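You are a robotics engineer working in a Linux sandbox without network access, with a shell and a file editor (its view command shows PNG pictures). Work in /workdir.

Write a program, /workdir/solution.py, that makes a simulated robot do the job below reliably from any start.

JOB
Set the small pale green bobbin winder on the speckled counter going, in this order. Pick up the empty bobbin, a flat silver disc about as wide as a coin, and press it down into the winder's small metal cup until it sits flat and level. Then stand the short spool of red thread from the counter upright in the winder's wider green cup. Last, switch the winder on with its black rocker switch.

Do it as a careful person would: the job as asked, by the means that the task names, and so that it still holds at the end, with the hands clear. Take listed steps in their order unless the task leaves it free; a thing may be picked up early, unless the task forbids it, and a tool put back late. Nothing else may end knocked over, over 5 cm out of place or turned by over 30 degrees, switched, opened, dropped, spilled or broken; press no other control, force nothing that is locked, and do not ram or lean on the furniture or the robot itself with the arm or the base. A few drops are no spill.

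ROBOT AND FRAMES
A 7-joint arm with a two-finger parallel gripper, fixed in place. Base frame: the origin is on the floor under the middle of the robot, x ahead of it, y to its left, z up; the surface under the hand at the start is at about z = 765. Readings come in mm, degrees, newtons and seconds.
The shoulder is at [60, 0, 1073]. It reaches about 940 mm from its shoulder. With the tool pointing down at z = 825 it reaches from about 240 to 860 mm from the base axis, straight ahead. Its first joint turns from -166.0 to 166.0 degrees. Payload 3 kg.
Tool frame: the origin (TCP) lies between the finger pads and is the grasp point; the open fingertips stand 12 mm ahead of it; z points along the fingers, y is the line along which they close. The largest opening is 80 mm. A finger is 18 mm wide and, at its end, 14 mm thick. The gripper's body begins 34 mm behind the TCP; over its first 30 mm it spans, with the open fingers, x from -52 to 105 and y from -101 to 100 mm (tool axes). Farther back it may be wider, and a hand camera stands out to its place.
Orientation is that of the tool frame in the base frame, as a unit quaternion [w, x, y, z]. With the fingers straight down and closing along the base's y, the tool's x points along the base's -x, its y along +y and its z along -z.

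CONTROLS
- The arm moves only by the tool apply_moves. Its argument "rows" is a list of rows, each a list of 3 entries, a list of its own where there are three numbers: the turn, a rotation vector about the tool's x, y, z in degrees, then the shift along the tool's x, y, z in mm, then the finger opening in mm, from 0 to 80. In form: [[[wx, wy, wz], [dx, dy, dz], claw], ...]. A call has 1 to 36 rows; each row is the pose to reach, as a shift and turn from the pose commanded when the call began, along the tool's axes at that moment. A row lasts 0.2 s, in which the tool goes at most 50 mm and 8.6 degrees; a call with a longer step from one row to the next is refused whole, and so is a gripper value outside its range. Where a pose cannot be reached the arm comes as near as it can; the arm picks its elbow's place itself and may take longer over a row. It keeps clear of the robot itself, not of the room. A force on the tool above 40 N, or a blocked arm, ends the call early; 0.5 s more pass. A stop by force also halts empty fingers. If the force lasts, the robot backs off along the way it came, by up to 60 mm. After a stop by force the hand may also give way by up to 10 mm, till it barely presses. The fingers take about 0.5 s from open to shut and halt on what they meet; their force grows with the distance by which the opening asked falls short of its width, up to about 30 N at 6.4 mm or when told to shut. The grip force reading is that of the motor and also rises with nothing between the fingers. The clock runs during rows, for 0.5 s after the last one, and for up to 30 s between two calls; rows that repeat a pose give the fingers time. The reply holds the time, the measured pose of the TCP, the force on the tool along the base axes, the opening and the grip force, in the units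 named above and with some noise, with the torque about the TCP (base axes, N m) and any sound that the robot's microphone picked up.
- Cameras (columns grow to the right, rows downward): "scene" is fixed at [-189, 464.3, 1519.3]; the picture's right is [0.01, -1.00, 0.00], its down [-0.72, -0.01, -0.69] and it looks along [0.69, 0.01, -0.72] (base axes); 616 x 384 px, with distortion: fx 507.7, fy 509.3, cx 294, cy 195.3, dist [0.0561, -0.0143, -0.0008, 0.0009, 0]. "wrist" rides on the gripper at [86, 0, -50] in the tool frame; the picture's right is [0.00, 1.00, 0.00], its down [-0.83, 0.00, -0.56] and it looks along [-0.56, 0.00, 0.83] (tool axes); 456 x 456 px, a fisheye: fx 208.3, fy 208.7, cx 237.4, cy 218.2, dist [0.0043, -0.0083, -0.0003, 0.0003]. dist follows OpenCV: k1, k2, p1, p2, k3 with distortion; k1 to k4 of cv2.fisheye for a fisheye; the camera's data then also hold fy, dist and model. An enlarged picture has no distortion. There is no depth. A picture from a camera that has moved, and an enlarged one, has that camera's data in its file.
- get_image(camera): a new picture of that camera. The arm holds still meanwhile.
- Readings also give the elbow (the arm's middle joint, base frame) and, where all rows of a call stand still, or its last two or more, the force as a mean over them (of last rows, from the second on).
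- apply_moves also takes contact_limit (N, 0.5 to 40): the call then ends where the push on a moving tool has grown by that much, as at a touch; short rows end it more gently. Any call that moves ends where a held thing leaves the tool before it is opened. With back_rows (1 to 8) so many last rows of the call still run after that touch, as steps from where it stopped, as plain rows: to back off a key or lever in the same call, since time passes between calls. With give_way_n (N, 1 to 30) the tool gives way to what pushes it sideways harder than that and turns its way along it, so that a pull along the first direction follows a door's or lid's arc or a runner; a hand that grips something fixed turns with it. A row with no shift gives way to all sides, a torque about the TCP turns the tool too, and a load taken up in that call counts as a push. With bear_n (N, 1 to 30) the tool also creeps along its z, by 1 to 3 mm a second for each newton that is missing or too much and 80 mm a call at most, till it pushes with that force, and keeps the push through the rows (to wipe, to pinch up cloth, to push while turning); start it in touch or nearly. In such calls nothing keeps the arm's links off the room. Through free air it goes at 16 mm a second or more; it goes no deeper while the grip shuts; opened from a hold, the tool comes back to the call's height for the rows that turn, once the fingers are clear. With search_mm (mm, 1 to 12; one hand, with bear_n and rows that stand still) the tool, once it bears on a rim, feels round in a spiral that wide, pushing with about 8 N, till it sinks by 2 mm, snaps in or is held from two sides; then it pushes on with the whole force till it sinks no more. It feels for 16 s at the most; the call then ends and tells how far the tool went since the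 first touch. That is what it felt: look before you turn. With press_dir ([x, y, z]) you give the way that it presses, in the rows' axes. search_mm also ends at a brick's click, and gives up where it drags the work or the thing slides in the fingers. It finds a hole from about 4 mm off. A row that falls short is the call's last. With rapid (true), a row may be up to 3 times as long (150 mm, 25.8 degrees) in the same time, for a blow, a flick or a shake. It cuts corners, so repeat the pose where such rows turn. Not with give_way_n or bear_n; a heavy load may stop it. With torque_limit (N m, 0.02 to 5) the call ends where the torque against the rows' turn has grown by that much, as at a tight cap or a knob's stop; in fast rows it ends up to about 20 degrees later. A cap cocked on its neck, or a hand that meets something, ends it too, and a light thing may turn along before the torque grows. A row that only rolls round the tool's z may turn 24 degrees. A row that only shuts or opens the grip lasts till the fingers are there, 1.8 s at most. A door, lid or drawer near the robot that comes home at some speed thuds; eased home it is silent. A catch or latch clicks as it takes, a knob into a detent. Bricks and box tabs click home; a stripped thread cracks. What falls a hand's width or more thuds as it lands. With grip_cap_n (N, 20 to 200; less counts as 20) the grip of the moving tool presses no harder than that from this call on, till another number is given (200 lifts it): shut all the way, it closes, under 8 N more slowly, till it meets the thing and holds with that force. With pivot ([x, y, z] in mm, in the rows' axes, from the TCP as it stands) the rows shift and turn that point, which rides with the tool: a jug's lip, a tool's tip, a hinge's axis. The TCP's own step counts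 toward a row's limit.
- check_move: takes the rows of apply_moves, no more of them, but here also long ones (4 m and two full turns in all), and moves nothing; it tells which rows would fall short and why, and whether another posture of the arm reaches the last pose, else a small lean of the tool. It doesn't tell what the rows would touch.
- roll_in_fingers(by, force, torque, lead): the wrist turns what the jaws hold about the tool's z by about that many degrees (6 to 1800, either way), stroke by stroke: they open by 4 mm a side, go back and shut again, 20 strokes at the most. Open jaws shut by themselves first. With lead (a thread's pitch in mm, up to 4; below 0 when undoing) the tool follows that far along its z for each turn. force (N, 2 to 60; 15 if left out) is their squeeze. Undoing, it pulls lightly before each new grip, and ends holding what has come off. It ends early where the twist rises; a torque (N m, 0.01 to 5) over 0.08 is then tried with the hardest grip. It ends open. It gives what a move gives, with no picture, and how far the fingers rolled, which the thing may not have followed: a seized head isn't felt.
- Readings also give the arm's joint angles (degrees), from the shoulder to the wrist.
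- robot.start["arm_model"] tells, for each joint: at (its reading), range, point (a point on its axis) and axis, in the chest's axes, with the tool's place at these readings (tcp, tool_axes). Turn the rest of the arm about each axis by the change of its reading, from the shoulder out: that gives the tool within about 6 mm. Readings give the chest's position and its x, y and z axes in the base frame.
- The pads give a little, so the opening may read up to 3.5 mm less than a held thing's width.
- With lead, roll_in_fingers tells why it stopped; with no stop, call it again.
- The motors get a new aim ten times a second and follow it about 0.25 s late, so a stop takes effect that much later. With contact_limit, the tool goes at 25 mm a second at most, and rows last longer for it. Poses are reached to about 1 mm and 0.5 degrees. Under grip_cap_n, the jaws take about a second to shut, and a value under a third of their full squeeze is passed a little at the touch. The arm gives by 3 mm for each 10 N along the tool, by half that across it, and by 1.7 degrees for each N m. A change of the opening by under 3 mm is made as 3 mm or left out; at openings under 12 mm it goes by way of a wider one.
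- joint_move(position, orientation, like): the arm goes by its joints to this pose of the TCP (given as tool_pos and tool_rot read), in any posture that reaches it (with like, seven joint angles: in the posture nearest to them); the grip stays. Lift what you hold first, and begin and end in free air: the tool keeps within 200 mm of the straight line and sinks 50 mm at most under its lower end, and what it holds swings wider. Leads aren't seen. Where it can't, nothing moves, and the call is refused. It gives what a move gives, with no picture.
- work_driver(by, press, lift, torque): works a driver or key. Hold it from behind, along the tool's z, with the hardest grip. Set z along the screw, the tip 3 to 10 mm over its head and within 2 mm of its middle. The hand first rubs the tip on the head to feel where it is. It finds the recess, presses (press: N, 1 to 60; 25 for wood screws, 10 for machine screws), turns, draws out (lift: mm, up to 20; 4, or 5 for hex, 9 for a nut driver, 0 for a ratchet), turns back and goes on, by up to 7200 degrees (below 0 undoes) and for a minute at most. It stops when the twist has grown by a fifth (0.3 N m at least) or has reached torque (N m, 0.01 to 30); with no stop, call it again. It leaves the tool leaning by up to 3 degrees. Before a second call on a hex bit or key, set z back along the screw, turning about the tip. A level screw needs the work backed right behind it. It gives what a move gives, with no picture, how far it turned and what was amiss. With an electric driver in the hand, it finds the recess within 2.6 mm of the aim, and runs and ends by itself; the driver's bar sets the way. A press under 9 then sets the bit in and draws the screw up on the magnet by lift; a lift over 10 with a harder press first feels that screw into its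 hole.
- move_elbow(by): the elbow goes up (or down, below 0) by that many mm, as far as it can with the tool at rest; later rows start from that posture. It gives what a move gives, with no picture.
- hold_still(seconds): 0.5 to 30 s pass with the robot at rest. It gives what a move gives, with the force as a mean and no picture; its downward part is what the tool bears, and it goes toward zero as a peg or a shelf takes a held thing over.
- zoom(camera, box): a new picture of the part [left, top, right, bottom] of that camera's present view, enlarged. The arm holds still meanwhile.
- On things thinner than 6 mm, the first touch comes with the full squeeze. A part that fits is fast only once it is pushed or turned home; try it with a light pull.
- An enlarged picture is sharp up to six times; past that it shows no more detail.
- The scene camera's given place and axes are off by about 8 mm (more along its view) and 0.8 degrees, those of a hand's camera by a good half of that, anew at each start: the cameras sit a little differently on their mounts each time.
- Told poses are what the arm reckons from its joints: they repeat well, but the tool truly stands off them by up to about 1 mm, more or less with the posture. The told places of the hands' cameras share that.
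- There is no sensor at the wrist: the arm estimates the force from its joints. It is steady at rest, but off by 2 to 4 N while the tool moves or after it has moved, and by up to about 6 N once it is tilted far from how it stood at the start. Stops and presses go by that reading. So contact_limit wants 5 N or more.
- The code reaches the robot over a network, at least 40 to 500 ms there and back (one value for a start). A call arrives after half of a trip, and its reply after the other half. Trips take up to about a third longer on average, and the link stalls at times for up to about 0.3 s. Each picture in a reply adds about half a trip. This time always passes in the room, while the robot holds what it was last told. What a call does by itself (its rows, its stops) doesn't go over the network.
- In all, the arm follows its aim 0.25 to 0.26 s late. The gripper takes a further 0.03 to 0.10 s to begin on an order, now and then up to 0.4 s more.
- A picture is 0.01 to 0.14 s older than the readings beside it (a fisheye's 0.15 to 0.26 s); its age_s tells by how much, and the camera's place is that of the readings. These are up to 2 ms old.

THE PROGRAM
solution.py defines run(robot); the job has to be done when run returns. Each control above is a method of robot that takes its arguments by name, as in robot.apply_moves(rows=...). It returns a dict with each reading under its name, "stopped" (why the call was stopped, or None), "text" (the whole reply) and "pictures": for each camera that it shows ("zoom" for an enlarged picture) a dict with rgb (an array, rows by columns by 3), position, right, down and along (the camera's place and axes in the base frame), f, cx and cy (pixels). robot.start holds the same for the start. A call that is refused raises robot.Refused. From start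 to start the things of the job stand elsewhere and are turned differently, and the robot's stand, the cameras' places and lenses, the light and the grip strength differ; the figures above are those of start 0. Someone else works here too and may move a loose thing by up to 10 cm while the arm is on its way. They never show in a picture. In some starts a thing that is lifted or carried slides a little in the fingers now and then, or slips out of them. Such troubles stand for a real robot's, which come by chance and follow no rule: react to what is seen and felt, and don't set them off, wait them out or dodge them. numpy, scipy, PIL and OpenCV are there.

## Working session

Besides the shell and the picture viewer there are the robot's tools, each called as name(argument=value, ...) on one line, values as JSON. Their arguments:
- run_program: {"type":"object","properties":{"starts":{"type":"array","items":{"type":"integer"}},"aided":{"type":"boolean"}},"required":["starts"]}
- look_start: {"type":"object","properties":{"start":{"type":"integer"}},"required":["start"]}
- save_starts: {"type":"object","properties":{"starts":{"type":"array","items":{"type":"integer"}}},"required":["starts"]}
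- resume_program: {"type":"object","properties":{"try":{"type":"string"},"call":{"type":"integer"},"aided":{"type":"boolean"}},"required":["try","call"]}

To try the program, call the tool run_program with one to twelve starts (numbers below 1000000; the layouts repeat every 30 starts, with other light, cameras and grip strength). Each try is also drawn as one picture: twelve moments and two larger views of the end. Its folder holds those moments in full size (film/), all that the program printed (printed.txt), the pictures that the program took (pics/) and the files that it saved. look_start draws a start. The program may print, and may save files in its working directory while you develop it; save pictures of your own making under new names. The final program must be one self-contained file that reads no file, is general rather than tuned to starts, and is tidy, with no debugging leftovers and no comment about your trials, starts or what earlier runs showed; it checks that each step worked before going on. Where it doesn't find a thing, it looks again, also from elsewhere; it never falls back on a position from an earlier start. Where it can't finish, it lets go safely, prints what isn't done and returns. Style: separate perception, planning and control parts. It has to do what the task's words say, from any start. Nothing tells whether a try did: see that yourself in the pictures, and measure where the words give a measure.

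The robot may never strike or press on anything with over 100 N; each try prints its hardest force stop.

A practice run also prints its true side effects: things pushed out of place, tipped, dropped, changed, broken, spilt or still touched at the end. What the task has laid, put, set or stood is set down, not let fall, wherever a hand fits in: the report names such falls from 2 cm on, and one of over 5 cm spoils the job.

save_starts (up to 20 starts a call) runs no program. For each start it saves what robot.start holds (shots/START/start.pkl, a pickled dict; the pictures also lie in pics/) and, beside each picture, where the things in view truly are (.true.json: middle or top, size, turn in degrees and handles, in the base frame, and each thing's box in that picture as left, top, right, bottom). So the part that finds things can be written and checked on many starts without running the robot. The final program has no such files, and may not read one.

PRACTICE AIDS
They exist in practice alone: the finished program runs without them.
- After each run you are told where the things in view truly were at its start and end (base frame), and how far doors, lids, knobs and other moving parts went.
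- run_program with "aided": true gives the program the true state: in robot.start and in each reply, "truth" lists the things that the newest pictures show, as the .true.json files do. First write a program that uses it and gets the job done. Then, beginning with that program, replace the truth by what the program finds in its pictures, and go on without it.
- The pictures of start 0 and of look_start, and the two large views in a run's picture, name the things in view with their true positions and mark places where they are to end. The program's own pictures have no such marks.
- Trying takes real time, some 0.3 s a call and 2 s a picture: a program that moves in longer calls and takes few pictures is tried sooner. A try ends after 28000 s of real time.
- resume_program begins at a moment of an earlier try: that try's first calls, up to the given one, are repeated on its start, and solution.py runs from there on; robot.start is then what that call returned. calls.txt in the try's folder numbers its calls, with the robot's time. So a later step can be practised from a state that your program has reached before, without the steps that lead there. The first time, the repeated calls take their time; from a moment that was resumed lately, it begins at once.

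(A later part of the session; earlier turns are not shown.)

```bash
cd /workdir && cat src/p3b_planner.py src/p4_control.py
```

```text
@dataclass(frozen=True, eq=False)
class Plan:
    """A working pose, the direction from which the hand enters it, and the route to where that begins."""
    pose: Pose
    way_out: np.ndarray
    route: list
    opening: float
    cost: float


@dataclass(frozen=True, eq=False)
class Stance:
    """How the arm might stand, to plan from there."""
    pose: Pose
    joints: np.ndarray
    width: float


class Planner:
    """Chooses hand poses and routes that keep the hand, its load and the forearm off the things around.

    A load is a Thing in the tool's frame.
    """
    WIDE_GAP, SAFE_GAP, LEAST_GAP = 25.0, 12.0, 4.0
    HOVER, STAND_OFF, OVER_RIM, OVER_COUNTER = 52.0, 62.0, 16.0, 20.0
    EASY_PITCH, PITCHES_AT_CUP = 20.0, (-12.0, 45.0)

    def __init__(self, arm, model, world):
        self.arm, self.model, self.world = arm, model, world

    def yaws_at(self, p, through=None, step=10.0):
        """Headings of the hand that the last joint allows at a place, spaced so that the given one is among them."""
        facing = 180.0 + heading(p - self.model.shoulder)
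        yaws = (self.world.winder.yaw if through is None else through) + np.arange(-720.0, 721.0, step)
        return yaws[(facing - 115 < yaws) & (yaws < facing + 215)]

    def facing_winder(self, p, turned=0.0):
        """The heading that has the camera toward the back of the winder."""
        return self.yaws_at(p)[-1] - 60 + wrap(self.world.winder.yaw + 90 - self.yaws_at(p)[-1] + 60) + turned

    def high_at(self, bearing):
        """A pose at that bearing from the shoulder, well over all that stands on the counter."""
        return Pose(at_height(self.model.shoulder + level(bearing) * 450, COUNTER_Z + 435), 120.0 + bearing)

    def suits_cup(self, pitch):
        return self.PITCHES_AT_CUP[0] <= pitch <= self.PITCHES_AT_CUP[1]

    def crowding(self, clear):
        return max(0.0, self.WIDE_GAP - clear) + 3 * max(0.0, self.SAFE_GAP - clear)

    def strain(self, joints, poses, clear):
        """The cost of the arm's postures and of the gaps along the poses (None if it won't do), and the last joints."""
        end, forearm, room = self.model.follow(joints, poses)
        for solid in self.world.solids():
            clear = min(clear, (solid.distance(forearm[..., :3]) - forearm[..., 3]).min())
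        if room < 2.0 or clear < self.LEAST_GAP:
            return None, end
        twisted_elbow, straight_wrist = max(0.0, abs(end[2]) - 45.0), max(0.0, 18.0 - end[5])
        return self.crowding(clear) + 1.5 * max(0.0, 12.0 - room) + 0.6 * (twisted_elbow + straight_wrist), end

    def detours(self, start, goal):
        yield []
        middle = start.towards(goal, 0.5)
        for side in (70, -70):
            yield [middle.shifted(level(heading(goal.p - start.p) + 90) * side)]
        for spot in ((30, -230), (40, -130), (-40, -300)):
            hub = at_height(self.world.winder.to_base((*spot, 0)), max(start.p[2], goal.p[2]))
            yield [replace(middle, p=hub)]
            yield [replace(start, p=hub), replace(goal, p=hub)]

    def routes(self, goal, opening, load=None):
        """Yields (cost, poses, last joints) for ways to the goal that rise over what is in between, but no higher."""
        start, balls = self.arm.pose, np.vstack([HAND_BALLS, finger_balls(opening)])
        solids, margin = self.world.solids(), self.WIDE_GAP
        if load is not None:
            balls = np.vstack([balls, np.pad(load.surface(), ((0, 0), (0, 1)))])
            solids, margin = self.world.solids(load.kind), self.OVER_RIM
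        at_ends = [gap(balls, [start, goal], [solid]).min() for solid in solids]
        if gap(balls, [goal], solids)[0] < 0:
            return
        for vias in self.detours(start, goal):
            line = [start] + steps_through([start, *vias, goal], 16.0, 7.0)
            if load is not None:
                line = [replace(pose, p=at_height(pose.p, min(start.p[2], goal.p[2]))) for pose in line]
            points, lifts, index = riding(balls, line), np.zeros(len(line)), np.arange(len(line))
            lifts[[0, -1]] = start.p[2] - line[0].p[2], goal.p[2] - line[-1].p[2]
            for _ in range(2):
                lifts += np.max([solid.lift_to_clear(points + UP * lifts[:, None, None],
                                                     balls[:, 3] + np.clip(end - 1.0, 1.0, margin)).max(axis=1)
                                 for solid, end in zip(solids, at_ends)], axis=0)
                lifts = (lifts - 12.0 * np.maximum(abs(index[:, None] - index) - 1, 0)).max(axis=1)
            path = [start, *(pose.shifted(UP * lift) for pose, lift in zip(line, lifts)), goal]
            steps = steps_through(path, 25.0, 10.0)
            clear = min(gap(balls, steps, [solid]).min() + max(0.0, margin - end)
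                        for solid, end in zip(solids, at_ends))
            cost, joints = self.strain(self.arm.joints, steps, clear + self.WIDE_GAP - margin)
            if cost is not None and clear > margin - 8.0:
                length = sum(np.linalg.norm(b.p - a.p) for a, b in zip(path, path[1:]))
                cost += 0.04 * (length - np.linalg.norm(goal.p - start.p))
                cost += (0.02 if load is None else 0.2) * lifts.mean()
                yield cost, path[1:], joints
                if cost < 8.0:
                    return

    def route(self, goal, load=None):
        """The best way to the goal with the fingers as they are, or None."""
        return min(self.routes(goal, self.arm.width, load), key=lambda found: found[0], default=(0, None))[1]

    @staticmethod
    def way_out(pose, slanting):
        return -pose.axes[:, 2] if slanting else UP

    def retreat(self, by):
        """The pose that far straight up or, where something hangs over the hand, back along the fingers."""
        pose, solids = self.arm.pose, self.world.solids(BOBBIN, SPOOL)

        def room(end):
            return min(self.SAFE_GAP, gap(HAND_BALLS, [pose.towards(end, 0.5), end], solids).min())

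        return max((pose.shifted(by * self.way_out(pose, slanting)) for slanting in (False, True)), key=room)

    def choose(self, options, opening, rise, back=0.0, slanting=False, touches=(), load=None, routed=True):
        """The best of (cost, working pose) options. Each is entered from that rise above and that far behind it.

        Where it is slanting, the rise runs along the fingers.
        """
        ignored = [name for name in touches if isinstance(name, Kind)] + ([load.kind] if load else [])

        def station(pose, up, away):
            return pose.shifted(self.way_out(pose, slanting) * up * rise - level(pose.yaw) * away * back)

        gaps = np.full(len(options), np.inf)
        for up, away in ((0, 0), (0.5, 0), (1, 0), (1, 0.5), (1, 1))[:5 if back else 3]:
            free = np.flatnonzero(gaps >= self.LEAST_GAP)
            if not len(free):
                return None
            poses = [station(options[k][1], up, away) for k in free]
            hand = gap(HAND_BALLS, poses, self.world.solids(*ignored))
            fingers = gap(finger_balls(opening), poses, self.world.solids(*ignored, *touches))
            gaps[free] = np.min([gaps[free], hand, fingers + 4.0], axis=0)
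        queue = [(cost + self.crowding(clear), k, 0, None) for k, ((cost, _), clear) in enumerate(zip(options, gaps))
                 if clear >= self.LEAST_GAP]
        heapq.heapify(queue)
        routings = 0
        while queue:
            cost, k, stage, route = heapq.heappop(queue)
            pose = options[k][1]
            way_in = [station(pose, 1, 1), station(pose, 1, 0), pose]
            if stage == (2 if routed else 1):
                return Plan(pose, self.way_out(pose, slanting), route, opening, cost + 10)
            if stage == 0:
                near = self.model.follow(self.arm.joints, self.arm.pose.steps_to(way_in[0], 60.0, 20.0))[0]
                found = [(0.0, None, near)]
            else:
                routings += 1
                found = self.routes(way_in[0], opening, load) if routings <= 12 else []
            for effort, route, joints in sorted(found, key=lambda way: way[0]):
                strain = self.strain(joints, steps_through(way_in, 25.0, 10.0), gaps[k])[0]
                if strain is not None:
                    heapq.heappush(queue, (options[k][0] + strain + 0.2 * effort - 10 * stage, k, stage + 1, route))
                    break
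        return None

    def elbow_swing(self, hub, make_plan, cost):
        """Joint angles at the hub with the elbow swung aside so that make_plan gets under that cost; or None."""
        joints, best = self.model.follow(self.arm.joints, self.arm.pose.steps_to(hub, 25.0, 10.0))[0], None
        for third in (25.0, 45.0, 0.0, -30.0):
            swung = self.model.swung(joints, hub, third)
            plan = make_plan(Planner(Stance(hub, swung, self.arm.width), self.model, self.world))
            if plan is not None and plan.cost < cost:
                cost, best = plan.cost - 5.0, swung
        return best

    def grasp_styles(self, thing):
        """Yields (grips, opening, offsets ahead and up, slants), for ever less room round the thing."""
        kind, on_end = thing.kind, abs(thing.axis[2]) > 0.978
        grips, centred = self.grips_on_end if on_end else self.grips_on_side, np.zeros((1, 3))
        shifted = lattice((-5, 0, 5), (0,), np.unique((0, round(0.15 * kind.height * abs(thing.axis[2])))))
        yield grips(thing, 10), 2 * kind.radius + 22, centred, (False,)
        for offsets in (centred, shifted):
            yield grips(thing, 5), 2 * kind.radius + 12, offsets, (False, True)
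        for offsets in () if on_end else (centred, shifted):
            yield self.grips_askew(thing), kind.diagonal + 10, offsets, (False, True)

    def grasp(self, thing, tried=()):
        """A grasp on the thing, best unlike the poses that were tried on it before."""
        def repeats(pose):
            return sum(len(pose.steps_to(other, 7.0, 15.0)) == 1 for other in tried if apart(pose.p, other.p) < 7.0)

        for grips, opening, offsets, slants in self.grasp_styles(thing):
            options = [(cost + abs(offset[0]) + 8 * (offset[2] > 0), pose.shifted(turn(UP * pose.yaw) @ offset))
                       for cost, pose in grips for offset in offsets]
            options = [(cost + 12 * repeats(pose), pose) for cost, pose in options]
            plans = [self.choose(options, opening, self.HOVER, slanting=slanting, touches=(thing.kind, "counter"))
                     for slanting in slants]
            if any(plans):
                return min(filter(None, plans), key=lambda plan: plan.cost)
        return None

    def grips_on_end(self, thing, step):
        """Grips on a thing that stands. One that stands on its head is taken so that it can be laid over."""
        options, wanted = [], self.EASY_PITCH if thing.axis[2] > 0 else 50.0
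        pitches = range(-10, 41, 10) if step == 10 else range(-35, 66, 5)
        for yaw, pitch in itertools.product(self.yaws_at(thing.centre, step=step), pitches):
            z = thing.lowest + thing.kind.free_foot + tip_drop(pitch)
            tcp = at_height(thing.centre + level(yaw) * 0.075 * pitch, z)
            cost = 1.1 * abs(pitch - wanted) + 0.05 * abs(yaw - self.facing_winder(tcp, -30))
            options.append((cost + 30 * (not self.suits_cup(pitch)), Pose(tcp, yaw, pitch)))
        return options

    def grips_on_side(self, thing, step, only_righting=False):
        """Grips on a thing that lies or leans, best such that the hand can then pitch it upright."""
        kind, options = thing.kind, []
        yaws = self.yaws_at(thing.centre, heading(thing.axis), 180.0)
        for yaw, pitch in itertools.product(yaws, range(-10, 51, step)):
            lean = thing.lean(yaw)
            lean -= 180.0 * (kind is BOBBIN and lean > 60)
            left = abs(pitch - lean - np.clip(pitch - lean, -30.0, 45.0))
            tcp = thing.centre + thing.axis * (10.0 if kind is SPOOL and left < kind.safe_lean else 0.0)
            pose = Pose(at_height(tcp, max(tcp[2], thing.lowest + 3.0 + tip_drop(pitch))), yaw, pitch)
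            if left < kind.safe_lean:
                options.append((0.5 * left, pose))
            elif not only_righting and (kind is SPOOL or pitch < 25):
                options.append((80 + abs(pitch - 10), pose))
        return options

    def grips_askew(self, thing):
        """Grips from any heading on a thing that lies or leans. They serve to bring it out into the open."""
        options, along = [], heading(thing.axis)
        for yaw, pitch in itertools.product(self.yaws_at(thing.centre, step=5.0), range(-30, 51, 10)):
            z = max(thing.centre[2], thing.lowest + 3.0 + tip_drop(pitch))
            cost = 0.2 * abs((yaw - along + 45) % 90 - 45) + 0.3 * abs(pitch - 10)
            options.append((cost, Pose(at_height(thing.centre, z), yaw, pitch)))
        return options

    def seat(self, load, yaw, pitch):
        """The pose at which the load's foot is on the floor of its cup."""
        cup, pose = load.kind.cup, Pose(np.zeros(3), yaw, pitch)
        return pose.shifted(self.world.winder.to_base(cup.at(cup.floor)) - load.carried_by(pose).foot)

    def insertion(self, load):
        cup, pitch = load.kind.cup, -load.carried_by(Pose(np.zeros(3), 0.0)).lean(0.0)
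        if not self.suits_cup(pitch):
            return None
        place = self.world.winder.to_base(cup.at(cup.floor))
        options = [(0.15 * abs(yaw - self.facing_winder(place)), self.seat(load, yaw, pitch))
                   for yaw in self.yaws_at(place)]
        return self.choose(options, load.kind.opening, cup.rim - cup.floor + self.OVER_RIM, self.STAND_OFF,
                           touches=("winder",), load=load)

    def set_down(self, load):
        """A free place on the counter: upright if the hand can do that, else lying so that the next grasp can."""
        kind, pitches = load.kind, np.arange(-35.0, 46.0, 5.0)
        tilts = np.array([load.carried_by(Pose(np.zeros(3), 0.0, pitch)).tilt for pitch in pitches])
        stands = tilts.min() < kind.safe_lean
        off = tilts if stands else abs(tilts - 90) + 0.01 * abs(pitches - self.arm.pose.pitch)
        choices = [(off[k], pitches[k]) for k in np.argsort(off)[:5] if not stands or off[k] < kind.safe_lean]
        spots = self.world.winder.to_base(lattice(range(-80, 140, 35), range(-330, -110, 35), (10,)))
        room = np.min([solid.distance(spots) for solid in self.world.solids(kind, "counter")], axis=0)
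        for k in np.argsort(0.15 * np.linalg.norm(spots - self.arm.pose.p, axis=1) - np.minimum(room, 90))[:8]:
            options = []
            for yaw in self.yaws_at(spots[k], step=20.0):
                if stands or self.can_be_righted(load.carried_by(Pose(spots[k], yaw, choices[0][1]))):
                    for cost, pitch in choices:
                        lowest = min(load.carried_by(Pose(np.zeros(3), yaw, pitch)).lowest, -tip_drop(pitch))
                        options.append((cost + 0.05 * abs(yaw - self.arm.pose.yaw),
                                        Pose(at_height(spots[k], COUNTER_Z - lowest), yaw, pitch)))
            plan = self.choose(options, kind.opening, self.OVER_COUNTER, touches=("counter",), load=load)
            if plan is not None:
                return plan
        return None

    def can_be_righted(self, thing):
        """Whether, once it lies on the counter with its present heading, a grip can stand it up."""
        lying = Thing(thing.kind, at_height(thing.centre, COUNTER_Z + thing.kind.radius), level(heading(thing.axis)))
        return self.choose(self.grips_on_side(lying, 10, only_righting=True), 2 * thing.kind.radius + 22, self.HOVER,
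                           touches=(thing.kind, "counter"), routed=False) is not None

    def switch_press(self):
        """A pose with the shut fingertips' lowest edge on the rocker's "I" end."""
        place = self.world.winder.to_base(ROCKER_ON_END)
        options = [(cost + 0.15 * abs(yaw - self.facing_winder(place)),
                    Pose(place + UP * tip_drop(pitch) + level(yaw) * (4.3 if pitch == 20 else 1.8), yaw, pitch))
                   for yaw in self.yaws_at(place) for cost, pitch in ((0, 20), (10, 30))]
        return self.choose(options, 0.0, 25.0, touches=("winder",))


# ======================================================================================================
# Control
# ======================================================================================================

class Arm:
    """Turns hand poses into calls, and keeps track of the pose that the robot was last told."""
    ROW_TIME, ROW_TURN, MOST_ROWS = 0.2, 8.0, 34

    def __init__(self, robot):
        self.robot, self.reading = robot, robot.start
        self.opening = round(self.width)
        self.pose = Pose(self.position, self.joints[0] - self.joints[6] + 180.0)
        self.adopt_reading()

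    @property
    def position(self):
        return np.array(self.reading["tool_pos"])

    @property
    def joints(self):
        return np.array(self.reading["joint angles"])

    @property
    def width(self):
        return self.reading["gripper_width"]

    @property
    def measured(self):
        return self.position, Rotation.from_quat(np.roll(self.reading["tool_rot"], -1)).as_matrix()

    @property
    def measured_pose(self):
        p, axes = self.measured
        yaw = self.pose.yaw + wrap(heading(axes[:, 1]) + 90.0 - self.pose.yaw)
        return Pose(p, yaw, float(np.degrees(np.arctan2(axes[:, 2] @ level(yaw), -axes[2, 2]))))

    def holds(self, load):
        kind = load.kind
        sizes = (2 * kind.radius, kind.height, kind.diagonal) if load.askew else (2 * kind.radius,)
        return min(sizes) - 4.0 < self.width < max(sizes) + 2.5

    def adopt_reading(self):
        self.pose, self.aim_axes = self.measured_pose, self.measured[1]

    def rows(self, poses):
        return [[np.degrees(Rotation.from_matrix(self.aim_axes.T @ pose.axes).as_rotvec()).tolist(),
                 ((pose.p - self.pose.p) @ self.aim_axes).tolist(), float(self.opening)] for pose in poses]

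    def can_follow(self, poses):
        return "short" not in self.robot.check_move(rows=self.rows(poses))["text"]

    def send(self, poses, **guards):
        """One call with a row for each pose. Tells whether it ran to its end."""
        self.reading = self.robot.apply_moves(rows=self.rows(poses), **guards)
        stopped = self.reading["stopped"]
        if stopped:
            poses = sorted(steps_through([self.pose, *poses], 0.25, 0.25),
                           key=lambda pose: -np.linalg.norm(pose.p - self.position))
        self.pose, self.aim_axes = poses[-1], poses[-1].axes
        short = len(self.pose.steps_to(self.measured_pose, 5.0, 5.0)) > 1
        if short or (stopped and "row's line" not in stopped):
            self.adopt_reading()
        return not (stopped or short)

    def follow(self, path, speed=220.0, **guards):
        """Moves through the poses at that speed. Tells whether it got to the last."""
        fine = steps_through([self.pose, *path], 1.0, 0.4)
        rows, last = [], self.pose
        for pose, after in zip(fine, fine[1:]):
            if (np.linalg.norm(after.p - last.p) > speed * self.ROW_TIME
                    or np.hypot(after.yaw - last.yaw, after.pitch - last.pitch) > self.ROW_TURN):
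                rows.append(pose)
                last = pose
        rows.append(fine[-1])
        while rows:
            count = next((k for k, pose in enumerate(rows)
                          if k >= self.MOST_ROWS or abs(pose.yaw - self.pose.yaw) > 150), len(rows))
            chunk, rows = rows[:count], rows[count:]
            if not self.send(chunk if rows else chunk + chunk[-1:], **guards):
                return False
        return True

    def go_by_joints(self, pose, like):
        """Takes the pose in a posture like these joint angles. Tells whether the robot found a way."""
        orientation = np.roll(Rotation.from_matrix(pose.axes).as_quat(), 1).tolist()
        try:
            self.reading = self.robot.joint_move(position=pose.p.tolist(), orientation=orientation, like=list(like))
        except self.robot.Refused:
            return False
        self.pose = pose
        self.adopt_reading()
        return True

    def swing_elbow(self, joints):
        """Takes a posture near these joint angles, asking for more while it falls short. The hand keeps its pose."""
        before, pose = self.joints, self.measured_pose
        for part in (1.0, 1.5, 2.0, 2.6):
            if (self.joints - before) @ (joints - before) < 0.8 * (joints - before) @ (joints - before):
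                self.go_by_joints(pose, before + part * (joints - before))

    def trim(self):
        """Makes up for what the hand stands beside its aim."""
        aim = self.pose.p
        for _ in range(2):
            if apart(aim, self.position) > 0.5:
                self.send([self.pose.shifted(at_height(aim - self.position, 0.0))] * 2)

    def rise(self, by, speed=120.0):
        return self.follow([self.pose.shifted(UP * by)], speed)

    def touch_down(self, z, force):
        """Lowers the hand slowly until it pushes with about that force or has reached that height."""
        self.follow([replace(self.pose, p=at_height(self.pose.p, z))], 10.0, contact_limit=force)

    def grip(self, opening):
        self.opening = opening
        self.send([self.pose] * 3)
```

```bash
cd /workdir && cat src/p5_task.py
```

```text
# ======================================================================================================
# The job
# ======================================================================================================

class Unfinished(Exception):
    """A step that could not be done, with the reason."""


class Job:
    """The steps of the job, each checked before the next."""
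    # Places to look from, in the winder's frame: position, turn from facing the winder's back, pitch.
    HIGH_VIEWS = (((20, -270, 345), -180, 10), ((20, -250, 345), -90, 0), ((20, -210, 345), 0, 20))
    TOP_VIEW = ((22, -68, 150), 0, 20)
    LOW_VIEWS = (((20, -200, 170), -70, 10), TOP_VIEW)
    SEARCH_VIEWS = (((20, -300, 270), 0, 20), ((20, -200, 250), -170, 10), ((60, -170, 220), -80, 20),
                    ((30, -10, 170), 0, 20), ((-20, -260, 200), -130, 20))
    FRONT_VIEW = ((10, -210, 150), 0, 30)
    HUB = (35, -190, 210)
    CARRY_SPEED, MOST_ROUNDS = 100.0, 14
    ORDER = (BOBBIN, SPOOL)

    def __init__(self, robot):
        self.arm = Arm(robot)
        self.eyes = Eyes(robot, self.arm)
        self.world = World(Frame(self.arm.position))
        self.planner = Planner(self.arm, ArmModel(robot.start), self.world)
        self.held, self.grasps = None, []

    # ---- getting about

    def travel(self, goal):
        if len(self.arm.pose.steps_to(goal, 3.0, 1.0)) == 1:
            return True
        route = self.planner.route(goal)
        return route is not None and self.arm.follow(route)

    def get_round_mast(self):
        """Where the mast of the robot's stand bars the arm's way to the front, takes it there the other way round."""
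        arm, high_at = self.arm, self.planner.high_at
        bearing = heading(arm.position - self.planner.model.shoulder)
        side = np.sign(bearing)
        if abs(bearing) < 90 or arm.can_follow([replace(arm.pose, p=at_height(high_at(side * 60).p, arm.position[2]))]):
            return
        for back in np.arange(abs(bearing) + 10, 225, 20):
            arm.follow([high_at(side * back)])
            for front in -side * np.arange(0, 80, 15):
                if back > 165 and arm.go_by_joints(high_at(front), (front, -20, 0, 125, 0, 75, 60)):
                    arm.follow([high_at(0)])
                    return
        raise Unfinished("the arm cannot get past the mast of its stand")

    def go_look(self, place, turned, pitch):
        p = self.world.winder.to_base(place)
        return self.travel(Pose(p, self.planner.facing_winder(p, turned), pitch))

    def with_good_elbow(self, make_plan):
        """A plan for the empty hand. Where there is none or only a cramped one, the elbow is first swung aside."""
        plan, p = make_plan(self.planner), self.world.winder.to_base(self.HUB)
        hub = Pose(p, self.planner.facing_winder(p, -60), 10)
        for cramped in (30.0, np.inf, np.inf):
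            if plan is not None and plan.cost < cramped:
                break
            joints = self.planner.elbow_swing(hub, make_plan, np.inf if plan is None else plan.cost - 12.0)
            if joints is None:
                break
            if self.travel(hub):
                self.arm.swing_elbow(joints)
            plan = make_plan(self.planner)
        return plan

    def carry(self, route):
        return self.arm.follow(route, self.CARRY_SPEED) and self.arm.holds(self.held)

    # ---- finding things

    def spot_winder(self):
        """The winder's frame to a few cm: from the fixed camera, else from the hand, turned in a half circle."""
        winder = self.eyes.rough_winder("scene") or self.eyes.rough_winder("wrist")
        for bearing in (0, 30, 60, -30, -60):
            if winder is None:
                self.arm.follow([Pose(at_height(level(bearing) * 430, COUNTER_Z + 345), 180.0 + bearing, 10.0)])
                winder = self.eyes.rough_winder("wrist") or self.eyes.rough_winder("scene")
        if winder is None:
            raise Unfinished("the winder is not in sight")
        return winder

    def survey(self):
        """Finds the winder and what stands around it, and calibrates the hand's camera on the way."""
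        world, eyes = self.world, self.eyes
        self.arm.rise(max(0.0, COUNTER_Z + 345 - self.arm.position[2]))
        self.get_round_mast()
        world.winder = self.spot_winder()
        pictures = []
        for views in (self.HIGH_VIEWS, self.LOW_VIEWS):
            for view in views:
                if self.go_look(*view):
                    pictures.append(eyes.picture())
                    winder, score = find_winder(eyes.view(pictures[-1]))
                    world.winder = winder if score > 1.2 else world.winder
            eyes.mount = calibrate(pictures, world.winder)
            if eyes.mount is None:
                raise Unfinished("the hand's camera could not be calibrated")
            self.note_appliances(pictures)
        self.measure_winder()
        self.note_appliances(pictures)
        for picture in pictures:
            self.note_spools(eyes.view(picture))

    def note_appliances(self, pictures):
        views, near = [self.eyes.view(picture) for picture in pictures[2::-1]], self.world.winder.origin

        def first_seen(*mark):
            places = (find_landmark(view, *mark, near) for view in views)
            return next((place for place in places if place is not None), None)

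        self.world.place_appliances(handwheel=first_seen(PINK, 220, (1500, 16000)),
                                    button=first_seen(ORANGE, 95, (180, 700)))

    def note_spools(self, view):
        for spool in self.eyes.standing_spools(view, self.world):
            known = self.world.things.get(spool.kind)
            if known is None or apart(known.centre, spool.centre) > 12:
                self.world.things[spool.kind] = spool

    def measure_winder(self):
        for place in (self.TOP_VIEW[0], (25, -110, 140), (0, -60, 170)):
            winder = self.eyes.exact_winder() if self.go_look(place, 0, 20) else None
            if winder is not None:
                self.world.winder = winder
                return
        raise Unfinished("the winder's cups are not in sight")

    def look_into_cup(self, kind):
        """The thing if it is in or on its cup, seen from above."""
        place = self.world.winder.to_base(kind.cup.at(kind.cup.floor + kind.height / 2))
        return self.eyes.inspect(kind, place, self.world, 22) if self.go_look(*self.TOP_VIEW) else None

    def looks_for(self, kind):
        """Yields what each look shows of the thing: at its cup, all over the counter, then close by. Twice over."""
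        middle = self.world.winder.to_base((20, -180, 0))
        for _ in range(2):
            yield self.look_into_cup(kind)
            for view in self.SEARCH_VIEWS:
                if self.go_look(*view):
                    yield self.eyes.scan(kind, self.world, middle, 300)
            if kind is BOBBIN:
                yield from map(self.examine, self.eyes.take_hints())

    def examine(self, place):
        """Looks for the bobbin at a place from close by and from several sides."""
        p = at_height(place, max(place[2] + 85, COUNTER_Z + 100))
        for turned in (-10, -70, -130):
            if self.travel(Pose(p, self.planner.facing_winder(p, turned))):
                bobbin = self.eyes.inspect(BOBBIN, place, self.world, 15)
                if bobbin is not None:
                    return bobbin
        return None

    def look_again(self, kind, near):
        """Renews what is known of the thing: at that place, else around it. Forgets it if it isn't there."""
        thing = self.eyes.inspect(kind, near, self.world) or self.eyes.scan(kind, self.world, near, 125)
        self.world.note(kind, thing)
        return thing

    # ---- handling things

    def load(self, kind):
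        """Takes the thing up anew from wherever it is, until the hand has put it home and it is seen to stand there."""
        world, sightings = self.world, filter(None, self.looks_for(kind))
        for _ in range(self.MOST_ROUNDS):
            thing = world.things.get(kind) or next(sightings, None)
            if thing is None:
                raise Unfinished(f"the {kind.name} is nowhere in sight where the hand can take it")
            world.note(kind, thing)
            if self.pick_up(thing):
                # How a thing taken askew, or a bobbin from the cup, sits in the fingers isn't known well enough.
                unsure = self.held.askew or (kind is BOBBIN and world.at_cup(METAL_CUP, thing.centre))
                went_home = not unsure and self.insert()
                if not went_home and self.arm.holds(self.held):
                    self.set_down()
                self.let_go()
                if went_home and world.seats(world.things.get(kind)):
                    return
                sightings = filter(None, self.looks_for(kind))
        raise Unfinished(f"the {kind.name} did not get into its cup")

    def pick_up(self, thing):
        arm, kind = self.arm, thing.kind
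        plan = self.with_good_elbow(lambda planner: planner.grasp(thing, self.grasps))
        if plan is None:
            self.world.note(kind, None)
            return False
        self.grasps.append(plan.pose)
        arm.opening = plan.opening
        if not arm.follow(plan.route):
            return False
        self.note_spools(self.eyes.look())
        seen = self.look_again(kind, thing.centre)
        if seen is None and thing.seen_from(plan.pose).askew:  # Seen edge on, the bobbin can't be told.
            seen = thing
        if seen is None or np.linalg.norm(seen.centre - thing.centre) > 7 or seen.axis @ thing.axis < 0.99:
            return False
        grasp = plan.pose.shifted(seen.centre - thing.centre)
        arm.follow([grasp.shifted(plan.way_out * 35), grasp], 60.0, contact_limit=8)
        if abs(arm.position[2] - grasp.p[2]) < 4:
            arm.grip(0)
        self.held = seen.seen_from(arm.measured_pose)
        lifted = arm.pose.shifted(plan.way_out * self.planner.OVER_COUNTER / plan.way_out[2])
        if arm.opening == 0 and arm.holds(self.held) and self.carry([lifted]):
            self.world.note(kind, None)
            return True
        self.let_go()
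        return False

    def check_load(self):
        """Looks at the load. Tells whether it still sits in the fingers much as it did."""
        before, now = self.held, self.eyes.load(self.held)
        self.held = now or before
        return now is not None and np.linalg.norm(now.foot - before.foot) < 4.5 and now.axis @ before.axis > 0.996

    def insert(self):
        """Carries the load to its cup and presses it home. Tells whether it went all the way down and lies level."""
        arm, world, kind, cup = self.arm, self.world, self.held.kind, self.held.kind.cup
        depth = cup.rim - cup.floor
        self.check_load()
        for _ in range(5):
            plan = self.planner.insertion(self.held)
            if plan is None or not self.carry(plan.route):
                return False
            rim = self.eyes.cup(world.winder, cup)
            if rim is None:
                self.measure_winder()
                continue
            world.winder = Frame(world.winder.origin + rim - world.winder.to_base(cup.at(cup.rim)), world.winder.yaw)
            if not self.check_load():
                continue
            seat = self.planner.seat(self.held, plan.pose.yaw, plan.pose.pitch)
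            if not self.carry([seat.shifted(UP * (depth + self.planner.OVER_RIM))]):
                return False
            if not self.check_load():
                continue
            seat = self.planner.seat(self.held, plan.pose.yaw, plan.pose.pitch)
            if not self.carry([seat.shifted(UP * (depth + 10)), seat.shifted(UP * (depth + 4))]):
                return False
            arm.trim()
            arm.touch_down(seat.p[2] - 5, 8)
            if not arm.holds(self.held):
                return False
            if arm.position[2] - seat.p[2] < 0.6 * depth:
                arm.grip(kind.opening)
                return kind is SPOOL or self.eyes.bobbin_is_level(world.winder)
            if not self.carry([seat.shifted(UP * (depth + self.planner.OVER_RIM))]) or kind is BOBBIN:
                return False
            self.check_load()
        return False

    def set_down(self):
        """Puts the load on a free part of the counter, from where it can be taken with a better grip."""
        for _ in range(3):
            plan = self.planner.set_down(self.held)
            if plan is None or not self.carry(plan.route) or self.held.askew or self.check_load():
                break
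        self.lower_load()

    def lower_load(self):
        if self.arm.holds(self.held):
            foot = min(self.held.carried_by(self.arm.pose).surface(), key=lambda point: point[2])
            clear = max(0.0, foot[2] - self.world.support(foot) - 20)
            self.arm.follow([self.arm.pose.shifted(-UP * clear)], 25.0, contact_limit=6)
            self.arm.touch_down(self.arm.pose.p[2] - (foot[2] - clear - COUNTER_Z) - 5, 6)

    def let_go(self):
        """Opens the fingers, rises clear and looks where the thing is now."""
        thing, self.held = self.held.carried_by(self.arm.pose), None
        self.arm.grip(self.arm.opening or max(thing.kind.opening, self.arm.width + 12))
        self.arm.follow([self.planner.retreat(58)], 120.0)
        self.world.note(thing.kind, thing)
        self.eyes.hints.clear()
        support = self.world.support(thing.centre)
        expected = at_height(thing.centre, min(thing.centre[2], support + thing.kind.height / 2))
        seen = self.look_again(thing.kind, expected)
        if seen and seen.kind is BOBBIN and self.world.at_cup(METAL_CUP, seen.centre) and not self.world.seats(seen):
            self.world.note(BOBBIN, None)

    def count_seated(self):
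        """How many of the things, taken in the job's order, are seen to stand in their cups."""
        for count, kind in enumerate(self.ORDER):
            self.world.note(kind, self.look_into_cup(kind))
            if not self.world.seats(self.world.things.get(kind)):
                return count
        return len(self.ORDER)

    def switch_on(self):
        arm = self.arm
        arm.grip(0)
        for force in (10, 18, 30):
            plan = self.with_good_elbow(Planner.switch_press)
            if plan is not None and arm.follow([*plan.route, plan.pose.shifted(UP * 5)]):
                arm.touch_down(plan.pose.p[2] - 4 - force / 2.5, force)
                arm.rise(35)
            if self.go_look(*self.FRONT_VIEW) and self.eyes.lamp(self.world.winder):
                return
        raise Unfinished("the winder's lamp did not light")

    def withdraw(self):
        """Sets down what is still in the hand and takes the hand clear."""
        if self.held is not None:
            self.set_down()
            self.let_go()
        self.go_look(*self.SEARCH_VIEWS[0])


def run(robot):
    job = Job(robot)
    to_do = ["seat the bobbin in the metal cup", "stand the red spool in the green cup", "switch the winder on"]
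    done = 0
    try:
        job.survey()
        for _ in range(3):
            for kind in job.ORDER[done:]:
                job.load(kind)
                done += 1
            done = job.count_seated()
            if done == len(job.ORDER):
                break
        else:
            raise Unfinished(f"the {job.ORDER[done].name} does not stay in its cup")
        job.switch_on()
        print("Done: the bobbin and the spool are in their cups and the winder runs.")
    except (Unfinished, robot.Refused) as reason:
        job.withdraw()
        print(f"Stopped because {reason}. Not done: {'; '.join(to_do[done:])}.")
```

```bash
cd /workdir && cat dev/gather.py dev/data.py dev/scn.py dev/mkscn.py dev/trace.py dev/resume.py dev/sub.py dev/tr.sh
```

```text
import sys; sys.path.insert(0,'dev')
from data import *
S=src('p0','p1','p2','p3_'); UP=S.UP; out=[]
for f in sorted(glob.glob('runs/*/log00.pkl')):
    run=f.split('/')[1]
    if not os.path.exists(f'runs/{run}/mount.npy'): continue
    L=log(run); tr=L[0][2].get('truth')
    if not tr or 'wrist' not in L[0][2].get('pictures',{}) or len(tr)<2 or 'top' not in tr[1]: continue
    m=mount_of(S,run); cast=cast_of(S,L); F=tframe(S,tr); b=tr[0]; n0=len(out)
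    for i,(n,k,r,t) in enumerate(L):
        for x in r.get('truth') or []:
            if x['name']=='empty bobbin': b=x
        if n=='zoom' and k['camera']=='wrist' and (t.endswith('inspect:bobbin') or t.endswith('scan:bobbin')):
            p=dict(pic(r)); p['rgb']=cv2.imencode('.png',p['rgb'])[1].tobytes()
            out.append(dict(run=run,i=i,tag=t,pic=p,m=m,cast=cast,F=(F.origin,F.yaw),b=np.array(b['centre']),tilt=min(b['tilt'],180-b['tilt']),w=r.get('gripper_width')))
pickle.dump(out,open('dev/bobviews.pkl','wb')); print(len(out),len({o['run'] for o in out}))
import collections
print(collections.Counter((o['tag'].split('/')[-1],'flat' if o['tilt']<5 else 'edge' if o['tilt']>80 else 'lean') for o in out))
print(sorted({o['run'] for o in out if o['tilt']>80}))
import pickle,json,glob,sys,time,numpy as np,cv2
sys.path.insert(0,'dev')
from mont import mont
def src(*parts):
    g={}
    import types
    m=types.ModuleType('sol'); sys.modules['sol']=m
    exec(compile(''.join(open(f).read() for f in sorted(glob.glob('src/p*.py')) if not parts or any(f.startswith('src/'+p) for p in parts)),'sol','exec'),m.__dict__); return m
def shot(k):
    s=pickle.load(open(f'shots/{k}/start.pkl','rb')); s['truth']=json.load(open(f'shots/{k}/pics/000_scene.true.json'))['things']; return s
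def log(run):
    fs=sorted(glob.glob(f'runs/{run}/log*.pkl')); L=[x for f in fs for x in pickle.load(open(f,'rb'))]
    for n,k,r,t in L:
        for p in (r.get('pictures') or {}).values():
            if isinstance(p['rgb'],bytes): p['rgb']=cv2.imdecode(np.frombuffer(p['rgb'],np.uint8),1)
    return L
RUNS=['006_start21']+['007_start%d'%k for k in(0,1,2,3,4,5,6,8)]
def tframe(S,tr):
    seat=tr[1]; return S.Frame(np.array(seat['top'])-S.turn(S.UP*seat['yaw'])@[38,5,0],seat['yaw'])
def pic(r): return list(r['pictures'].values())[0]
import os
def mount_of(S,run,L=None):
    f=f'runs/{run}/mount.npy'
    if not os.path.exists(f):
        L=L or log(run); F=tframe(S,L[0][2]['truth'])
        np.save(f,S.calibrate([r['pictures']['wrist'] for n,k,r,t in L if 'wrist' in r.get('pictures',{})][:8],F))
    return np.load(f)
def cast_of(S,L):
    return S.View(L[0][2]['pictures']['wrist']).grey()
def overlay(v,pts,centre=None,half=None,size=400):
    """pts: (rings,N,3)"""
    im=v.rgb[...,::-1].copy(); u0=np.zeros(2); k=size/456
    if centre is not None:
        h=half*v.scale(centre); u0=v.project(centre)-h; k=size/(2*h)
    im=cv2.warpAffine(im,np.array([[k,0,-k*u0[0]],[0,k,-k*u0[1]]]),(size,size),flags=cv2.INTER_CUBIC)
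    for u in ((v.project(pts.reshape(-1,3))-u0)*k): cv2.circle(im,(int(u[0]*16),int(u[1]*16)),16,(0,255,255),-1,cv2.LINE_AA,4)
    return im

# ---- dev scenarios: put things into awkward places
def _take(job,kind,pitch):
    old=Planner.grips_on_end
    Planner.grips_on_end=lambda s,t,step:[(c-1.1*abs(p.pitch-20),p) for c,p in old(s,t,5) if p.pitch==pitch] or old(s,t,step)
    try:
        for _ in range(5):
            if kind not in job.world.things: job.world.things[kind]=next(filter(None,job.looks_for(kind)))
            if job.pick_up(job.world.things[kind]): break
    finally: Planner.grips_on_end=old
    job.check_load()
def _put(job,xy,turned,pitch,z=0.0,drop=0.0,look=True):
    arm=job.arm; F=job.world.winder; p=F.to_base((*xy,0)); pose=Pose(np.zeros(3),job.planner.facing_winder(p,turned),pitch); th=job.held.carried_by(pose)
    low=min(th.lowest,-tip_drop(pitch)); goal=pose.shifted(at_height(p-th.centre,COUNTER_Z+z-low))
    r=job.planner.route(goal.shifted(UP*max(20,drop)),job.held)
    if r is None:
        r=job.planner.route(goal.shifted(UP*(max(20,drop)+40)),job.held)
        if r is None: raise Unfinished('scenario: no route')
        r=r+[goal.shifted(UP*max(20,drop))]
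    job.carry(r)
    if drop: arm.follow([goal.shifted(UP*drop)],40.)
    else: job.carry([goal.shifted(UP*4)]); arm.touch_down(goal.p[2]-4,6)
    _say('PUT')
    if look: job.let_go()
    else: arm.grip(2*job.held.kind.radius+14); arm.rise(58); job.held=None
def _truth(job,k):
    job.eyes.picture(); return _ST['truth'][k]
def _scenario(prepare):
    survey=Job.survey
    def both(job): survey(job); prepare(job)
    Job.survey=both
def _put2(job,xy,yaw,pitch):
    arm=job.arm; F=job.world.winder; p=F.to_base((*xy,0)); pose=Pose(np.zeros(3),job.planner.facing_winder(p,yaw-90),pitch); th=job.held.carried_by(pose)
    goal=pose.shifted(at_height(p-th.centre,COUNTER_Z-th.lowest)); way=-goal.axes[:,2]
    r=job.planner.route(goal.shifted(way*30+UP*3),job.held)
    if r is None: raise Unfinished('scenario: no route')
    job.carry(r); job.carry([goal.shifted(UP*4)]); arm.touch_down(goal.p[2]-4,6); _say('PUT')
    kind=job.held.kind; job.let_go(); job.world.note(kind,job.world.things.get(kind)); job.go_look(*job.SEARCH_VIEWS[0])
def _skew(job,deg):
    old=Planner.grasp_styles; n=len(job.grasps)
    def st(self,thing):
        if abs(thing.axis[2])<0.3 and not _ST.get('skewed'):
            a=heading(thing.axis)
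            return [([(c,p) for c,p in self.grips_askew(thing) if abs(90-abs(90-abs(wrap(p.yaw-a)))-deg)<3],thing.kind.diagonal+10,np.zeros((1,3)),(False,))]
        return old(self,thing)
    Planner.grasp_styles=st
    g=Arm.grip
    def grip(self,o):
        g(self,o)
        if o==0: _ST['skewed']=True; _say('GRIP w',self.width)
    Arm.grip=grip
def _gather(job,xy,turned):
    _take(job,BOBBIN,-15); _put(job,xy,turned,55,drop=17,look=False)
    w=job.world; middle=w.winder.to_base((20,-180,0))
    job.look_into_cup(BOBBIN)
    for view in job.SEARCH_VIEWS[:4]:
        if job.go_look(*view):
            b=np.array(_ST[BOBBIN]['centre']); _ST['tag']='/scan:bobbin'
            list(job.eyes.tiles(w,middle,300)); b=np.array(_ST[BOBBIN]['centre']); _ST['tag']='/far/inspect:bobbin'; job.eyes.close_up(b+[2,-2,0],32); _ST['tag']=''
    _say('AT',_tr(BOBBIN))
    for turned in(-10,-70,-130,50):
        p=at_height(b,COUNTER_Z+100)
        if job.travel(Pose(p,job.planner.facing_winder(p,turned))):
            job.eyes.inspect(BOBBIN,b+[3,2,0],w,15)
    job.look_into_cup(BOBBIN)
    for turned,pt in((-60,20),(30,20),(0,0),(-100,10)):
        p=w.winder.to_base((38,5,118))
        if job.travel(Pose(p,job.planner.facing_winder(p,turned),pt)): job.eyes.inspect(BOBBIN,w.winder.to_base((38,5,52)),w)
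    raise Unfinished('gathered')
"""usage: mkscn.py start:name ...   builds solution.py with a scenario for each start"""
import sys,os; sys.path.insert(0,'dev')
from data import *
CODE={
'spool_wheel':"job.load(BOBBIN); _take(job,SPOOL,-25); _put2(job,(-134,-110),0,-25)",
'bob_wheel':"_take(job,BOBBIN,-25); _put2(job,(-134,-110),0,-25)",
'bob_wheel2':"_take(job,BOBBIN,-25); _put2(job,(-138,-150),0,-25)",
'bob_front':"_take(job,BOBBIN,50); _put2(job,(-200,-237),90,50)",
'slide':"_slide(job)",
'edge_search':"_take(job,BOBBIN,45); _put(job,(-40,-150),-70,-30,look=False)",
'edge_far':"_take(job,BOBBIN,45); _put(job,(100,-330),-100,-30,look=False)",
'behind':"_take(job,BOBBIN,10); _put(job,(36,64),0,10,look=False)",
'ontop':"_take(job,BOBBIN,20); _put(job,(40,-28),0,20,z=43,look=False)",
'fallcup':"_take(job,BOBBIN,20); _put(job,(38,5),0,20,z=46,drop=22)",
'rimcup':"_take(job,BOBBIN,20); _put(job,(38,-2),0,20,z=50)",
'ingreen':"_take(job,BOBBIN,20); _put(job,(-35,10),0,20,z=43,drop=14)",
'spool_fall':"job.load(BOBBIN); _take(job,SPOOL,20); _put(job,(-35,10),0,20,z=43,drop=26)",
'spool_rim':"job.load(BOBBIN); _take(job,SPOOL,20); _put(job,(-35,2),0,20,z=58,drop=8)",
'spool_rim2':"job.load(BOBBIN); _take(job,SPOOL,20); _put(job,(-28,14),0,20,z=58,drop=14)",
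'spool_top':"job.load(BOBBIN); _take(job,SPOOL,20); _put(job,(-35,-27),0,20,z=43,drop=20)",
'spool_lie':"job.load(BOBBIN); _take(job,SPOOL,40); _put(job,(-20,-130),-60,-10,drop=15)",
'spool_head':"job.load(BOBBIN); _take(job,SPOOL,40); _put(job,(0,-160),0,-20); job.planner.grips_on_side=lambda t,s,only_righting=False:[(0,Pose(at_height(t.centre,COUNTER_Z+19),y,40)) for y in job.planner.yaws_at(t.centre,heading(t.axis),180.) if t.lean(y)>0]; _take(job,SPOOL,40); del job.planner.grips_on_side; _put(job,(0,-160),-60,-30)",
}
for d in (10,25,45,65,90):
    CODE['b%d'%d]="_take(job,BOBBIN,45); _put(job,(-10,-150),-70,-30); _skew(job,%d)"%d
    CODE['s%d'%d]="job.load(BOBBIN); _take(job,SPOOL,40); _put(job,(-20,-150),-60,-10,drop=15); _skew(job,%d)"%d
for k,(xy,tu) in enumerate([((30,-75),0),((0,-85),-30),((55,-72),30),((-30,-130),-60),((20,-180),-100),((-20,-80),-20),((70,-100),10),((-60,-300),-60),((10,-72),15),((40,-110),-45)]):
    CODE['g%d'%k]="_gather(job,%s,%d)"%(xy,tu)
t=''
for a in sys.argv[1:]:
    k,n=a.split(':'); s=shot(int(k)); t+="    if np.allclose(_LOG[0][2]['tool_pos'],%s,atol=0.6) and np.allclose(_LOG[0][2]['pictures']['scene']['position'],%s,atol=0.6): _say('SCENARIO %s'); %s\n"%(list(s['tool_pos']),np.array(s['pictures']['scene']['position']).tolist(),n,CODE[n])
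open('dev/exp_x.py','w').write('def _prep(job):\n'+t+'_scenario(_prep)\n'); os.system('./build.sh dev/scn.py dev/exp_x.py')

# ---- development tracing
import pickle as _pk, time as _tm, traceback as _tb
_LOG=[]; _OUT=[]; _ST={'tag':'','truth':None,'F':None,'t':0}
def _say(*a): _OUT.append('%5.1f '%_ST['t']+' '.join(str(x) for x in a))
def _loc(p): return (_ST['F'] or _ST['job'].world.winder).to_local(np.array(p,float)).round(1).tolist()
def _tr(kind):
    t=_ST['truth']
    if not t or kind not in(BOBBIN,SPOOL): return ''
    x=_ST.get(kind)
    if not x: return ''
    return ' TRUE %s tilt %s'%(_loc(x['centre']),x['tilt'])
def _fmt(x):
    if isinstance(x,Thing):
        if np.linalg.norm(x.centre)<150:
            y=x.carried_by(_ST['job'].arm.measured_pose); return 'load%s lean %.1f at %s'%(x.centre.round(1).tolist(),y.lean(_ST['job'].arm.pose.yaw),_loc(y.centre))+_tr(x.kind)
        return '%s %s tilt %.0f hd %.0f'%(x.kind.name,_loc(x.centre),x.tilt,heading(x.axis)-_ST['job'].world.winder.yaw)+_tr(x.kind)
    if isinstance(x,Plan): return 'plan %s cost %.0f yaw %.0f pitch %.0f top %.0f'%(_loc(x.pose.p),x.cost,x.pose.yaw-_ST['job'].world.winder.yaw,x.pose.pitch,max([p.p[2] for p in x.route or [x.pose]])-765)
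    if isinstance(x,Frame): return 'frame %s %.1f'%(_loc(x.origin),x.yaw-(_ST['F'].yaw if _ST['F'] else 0))
    if isinstance(x,np.ndarray) and x.shape==(3,): return str(_loc(x))
    if isinstance(x,np.ndarray): return str(x.round(2).tolist())
    if isinstance(x,(tuple,list)): return '('+', '.join(_fmt(y) for y in x)+')'
    if isinstance(x,(float,np.floating)): return '%.2f'%x
    return str(x)
class _Rec:
    def __init__(s,robot): s._r=robot; s.start=robot.start; s.Refused=robot.Refused; _LOG.append(('start',{},robot.start,'')); s.see(robot.start)
    def see(s,r):
        t=r.get('truth'); _ST['t']=r.get('time_s',_ST['t'])
        if t:
            if _ST['F'] is None: _ST['F']=Frame(np.array(t[1]['top'])-turn(UP*t[1]['yaw'])@[38,5,0],t[1]['yaw'])
            _ST['truth']=t
            for k,x in enumerate(t[:3]):
                if x['name']=='empty bobbin': _ST[BOBBIN]=x
                if x['name']=='thread spool' and k and t[k-1]['name'].endswith('seat'): _ST[SPOOL]=x
    def __getattr__(s,n):
        f=getattr(s._r,n)
        def call(**k):
            r=f(**k); _LOG.append((n,k,r,_ST['tag'])); s.see(r)
            if n=='apply_moves' and (r['stopped'] or 'heard' in r['text'] or 'short' in r['text']):
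                _say('  #%d'%(len(_LOG)-1),'stop:',(r['stopped'] or '')[:62],_loc(r['tool_pos']),'w',r['gripper_width'],[l for l in r['text'].splitlines() if l.startswith('heard') or 'short' in l])
            return r
        return call
def _wrap(owner,name,show=True,tag=True):
    f=getattr(owner,name) if owner else globals()[name]
    def g(*a,**k):
        old=_ST['tag']
        if tag: _ST['tag']=old+'/'+name+''.join(':'+x.name.split()[-1] for x in a if isinstance(x,Kind))
        t=_tm.process_time()
        try: r=f(*a,**k)
        finally: _ST['tag']=old
        if show: _say('#%d'%(len(_LOG)-1),old.split('/')[-1]+'.'+name,'->',_fmt(r),'(%.0fs)'%(_tm.process_time()-t) if _tm.process_time()-t>3 else '')
        return r
    setattr(owner,name,g) if owner else globals().__setitem__(name,g)
for _n in('survey','load','pick_up','insert','set_down','let_go','count_seated','switch_on','look_into_cup','withdraw','examine'): _wrap(Job,_n,_n in('insert','count_seated'))
for _n in('take_hints','rough_winder','exact_winder','cup','inspect','scan','load','lamp','bobbin_is_level'): _wrap(Eyes,_n)
_wrap(None,'bobbin_in_cup')
for _n in('insertion','set_down','switch_press'): _wrap(Planner,_n)
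_wrap(None,'calibrate'); _wrap(None,'find_landmark')
_grasp=Planner.grasp
def _g(self,*thing):
    r=_grasp(self,*thing)
    if isinstance(self.arm,Arm): _say('grasp ->',_fmt(r))
    return r
Planner.grasp=_g
_wrap(Planner,'elbow_swing')
_td=Arm.touch_down
def _t(self,z,force):
    _td(self,z,force); _say('#%d'%(len(_LOG)-1),'touch dz %.1f'%(self.position[2]-z-5),'xy err',(self.position-self.pose.p)[:2].round(1),'joints',self.joints.round())
Arm.touch_down=_t
_ji=Job.__init__
def _j(self,robot): _ji(self,robot); _ST['job']=self
Job.__init__=_j
def _save():
    import os
    out=[]
    for i,(n,k,r,t) in enumerate(_LOG):
        r=dict(r)
        if r.get('pictures'):
            r['pictures']={c:dict(p) for c,p in r['pictures'].items()}
            for p in r['pictures'].values(): p['rgb']=cv2.imencode('.png',p['rgb'])[1].tobytes()
        out.append((n,k,r,t))
    for j in range(0,len(out),80): _pk.dump(out[j:j+80],open('log%02d.pkl'%(j//80),'wb'))
_run=run
def run(robot):
    rec=_Rec(robot)
    try: _run(rec)
    except Exception: _say(_tb.format_exc()); print(_tb.format_exc()[-600:])
    finally:
        _save(); open('trace.txt','w').write('\n'.join(_OUT)+'\n'); np.save('mount.npy',_ST['job'].eyes.mount)

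_run2=run
def run(robot):
    class R:
        Refused=robot.Refused
        def __getattr__(s,n): return getattr(robot,n)
    r=R(); st=dict(robot.start); st['pictures']={c:robot.get_image(camera=c)['pictures'][c] for c in('scene','wrist')}
    r.start=st
    _run2(r)
def sub(p,old,new):
    p='src/'+p+'.py' if '/' not in p else p
    s=open(p).read(); assert s.count(old)==1,(p,old,s.count(old)); open(p,'w').write(s.replace(old,new))
def between(p,a,b,new):
    p='src/'+p+'.py' if '/' not in p else p
    s=open(p).read(); assert s.count(a)==1,(p,a,s.count(a)); i=s.index(a); j=s.index(b,i) if b else len(s); open(p,'w').write(s[:i]+new+s[j:])
#!/bin/sh
# compact trace
for r in "$@"; do echo "== $r"; grep -v 'find_landmark\|calibrate\|scan:.*inspect -> None' /workdir/runs/$r/trace.txt | sed 's/stopped in //; s/ tilt 0 hd [-0-9]*//; s/ tilt 0 *$//; s/the force on the tool //; s/\.0,/,/g; s/\.0\]/]/g; s/ \+/ /g' | cut -c1-170; done
```

```bash
cd /workdir && cp old/final_v2.py solution.py && time python dev/gather.py && sh dev/tr.sh 041_start161 | tail -60
```

```text
1362 34
Counter({('scan:bobbin', 'flat'): 524, ('scan:bobbin', 'edge'): 353, ('inspect:bobbin', 'flat'): 241, ('inspect:bobbin', 'edge'): 138, ('scan:bobbin', 'lean'): 61, ('inspect:bobbin', 'lean'): 45})
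['044_start161', '045_start161', '046_start60']
== 041_start161
real	0m24.565s
user	0m22.442s
sys	0m1.362s
grep: /workdir/runs/041_start161/trace.txt: No such file or directory
```

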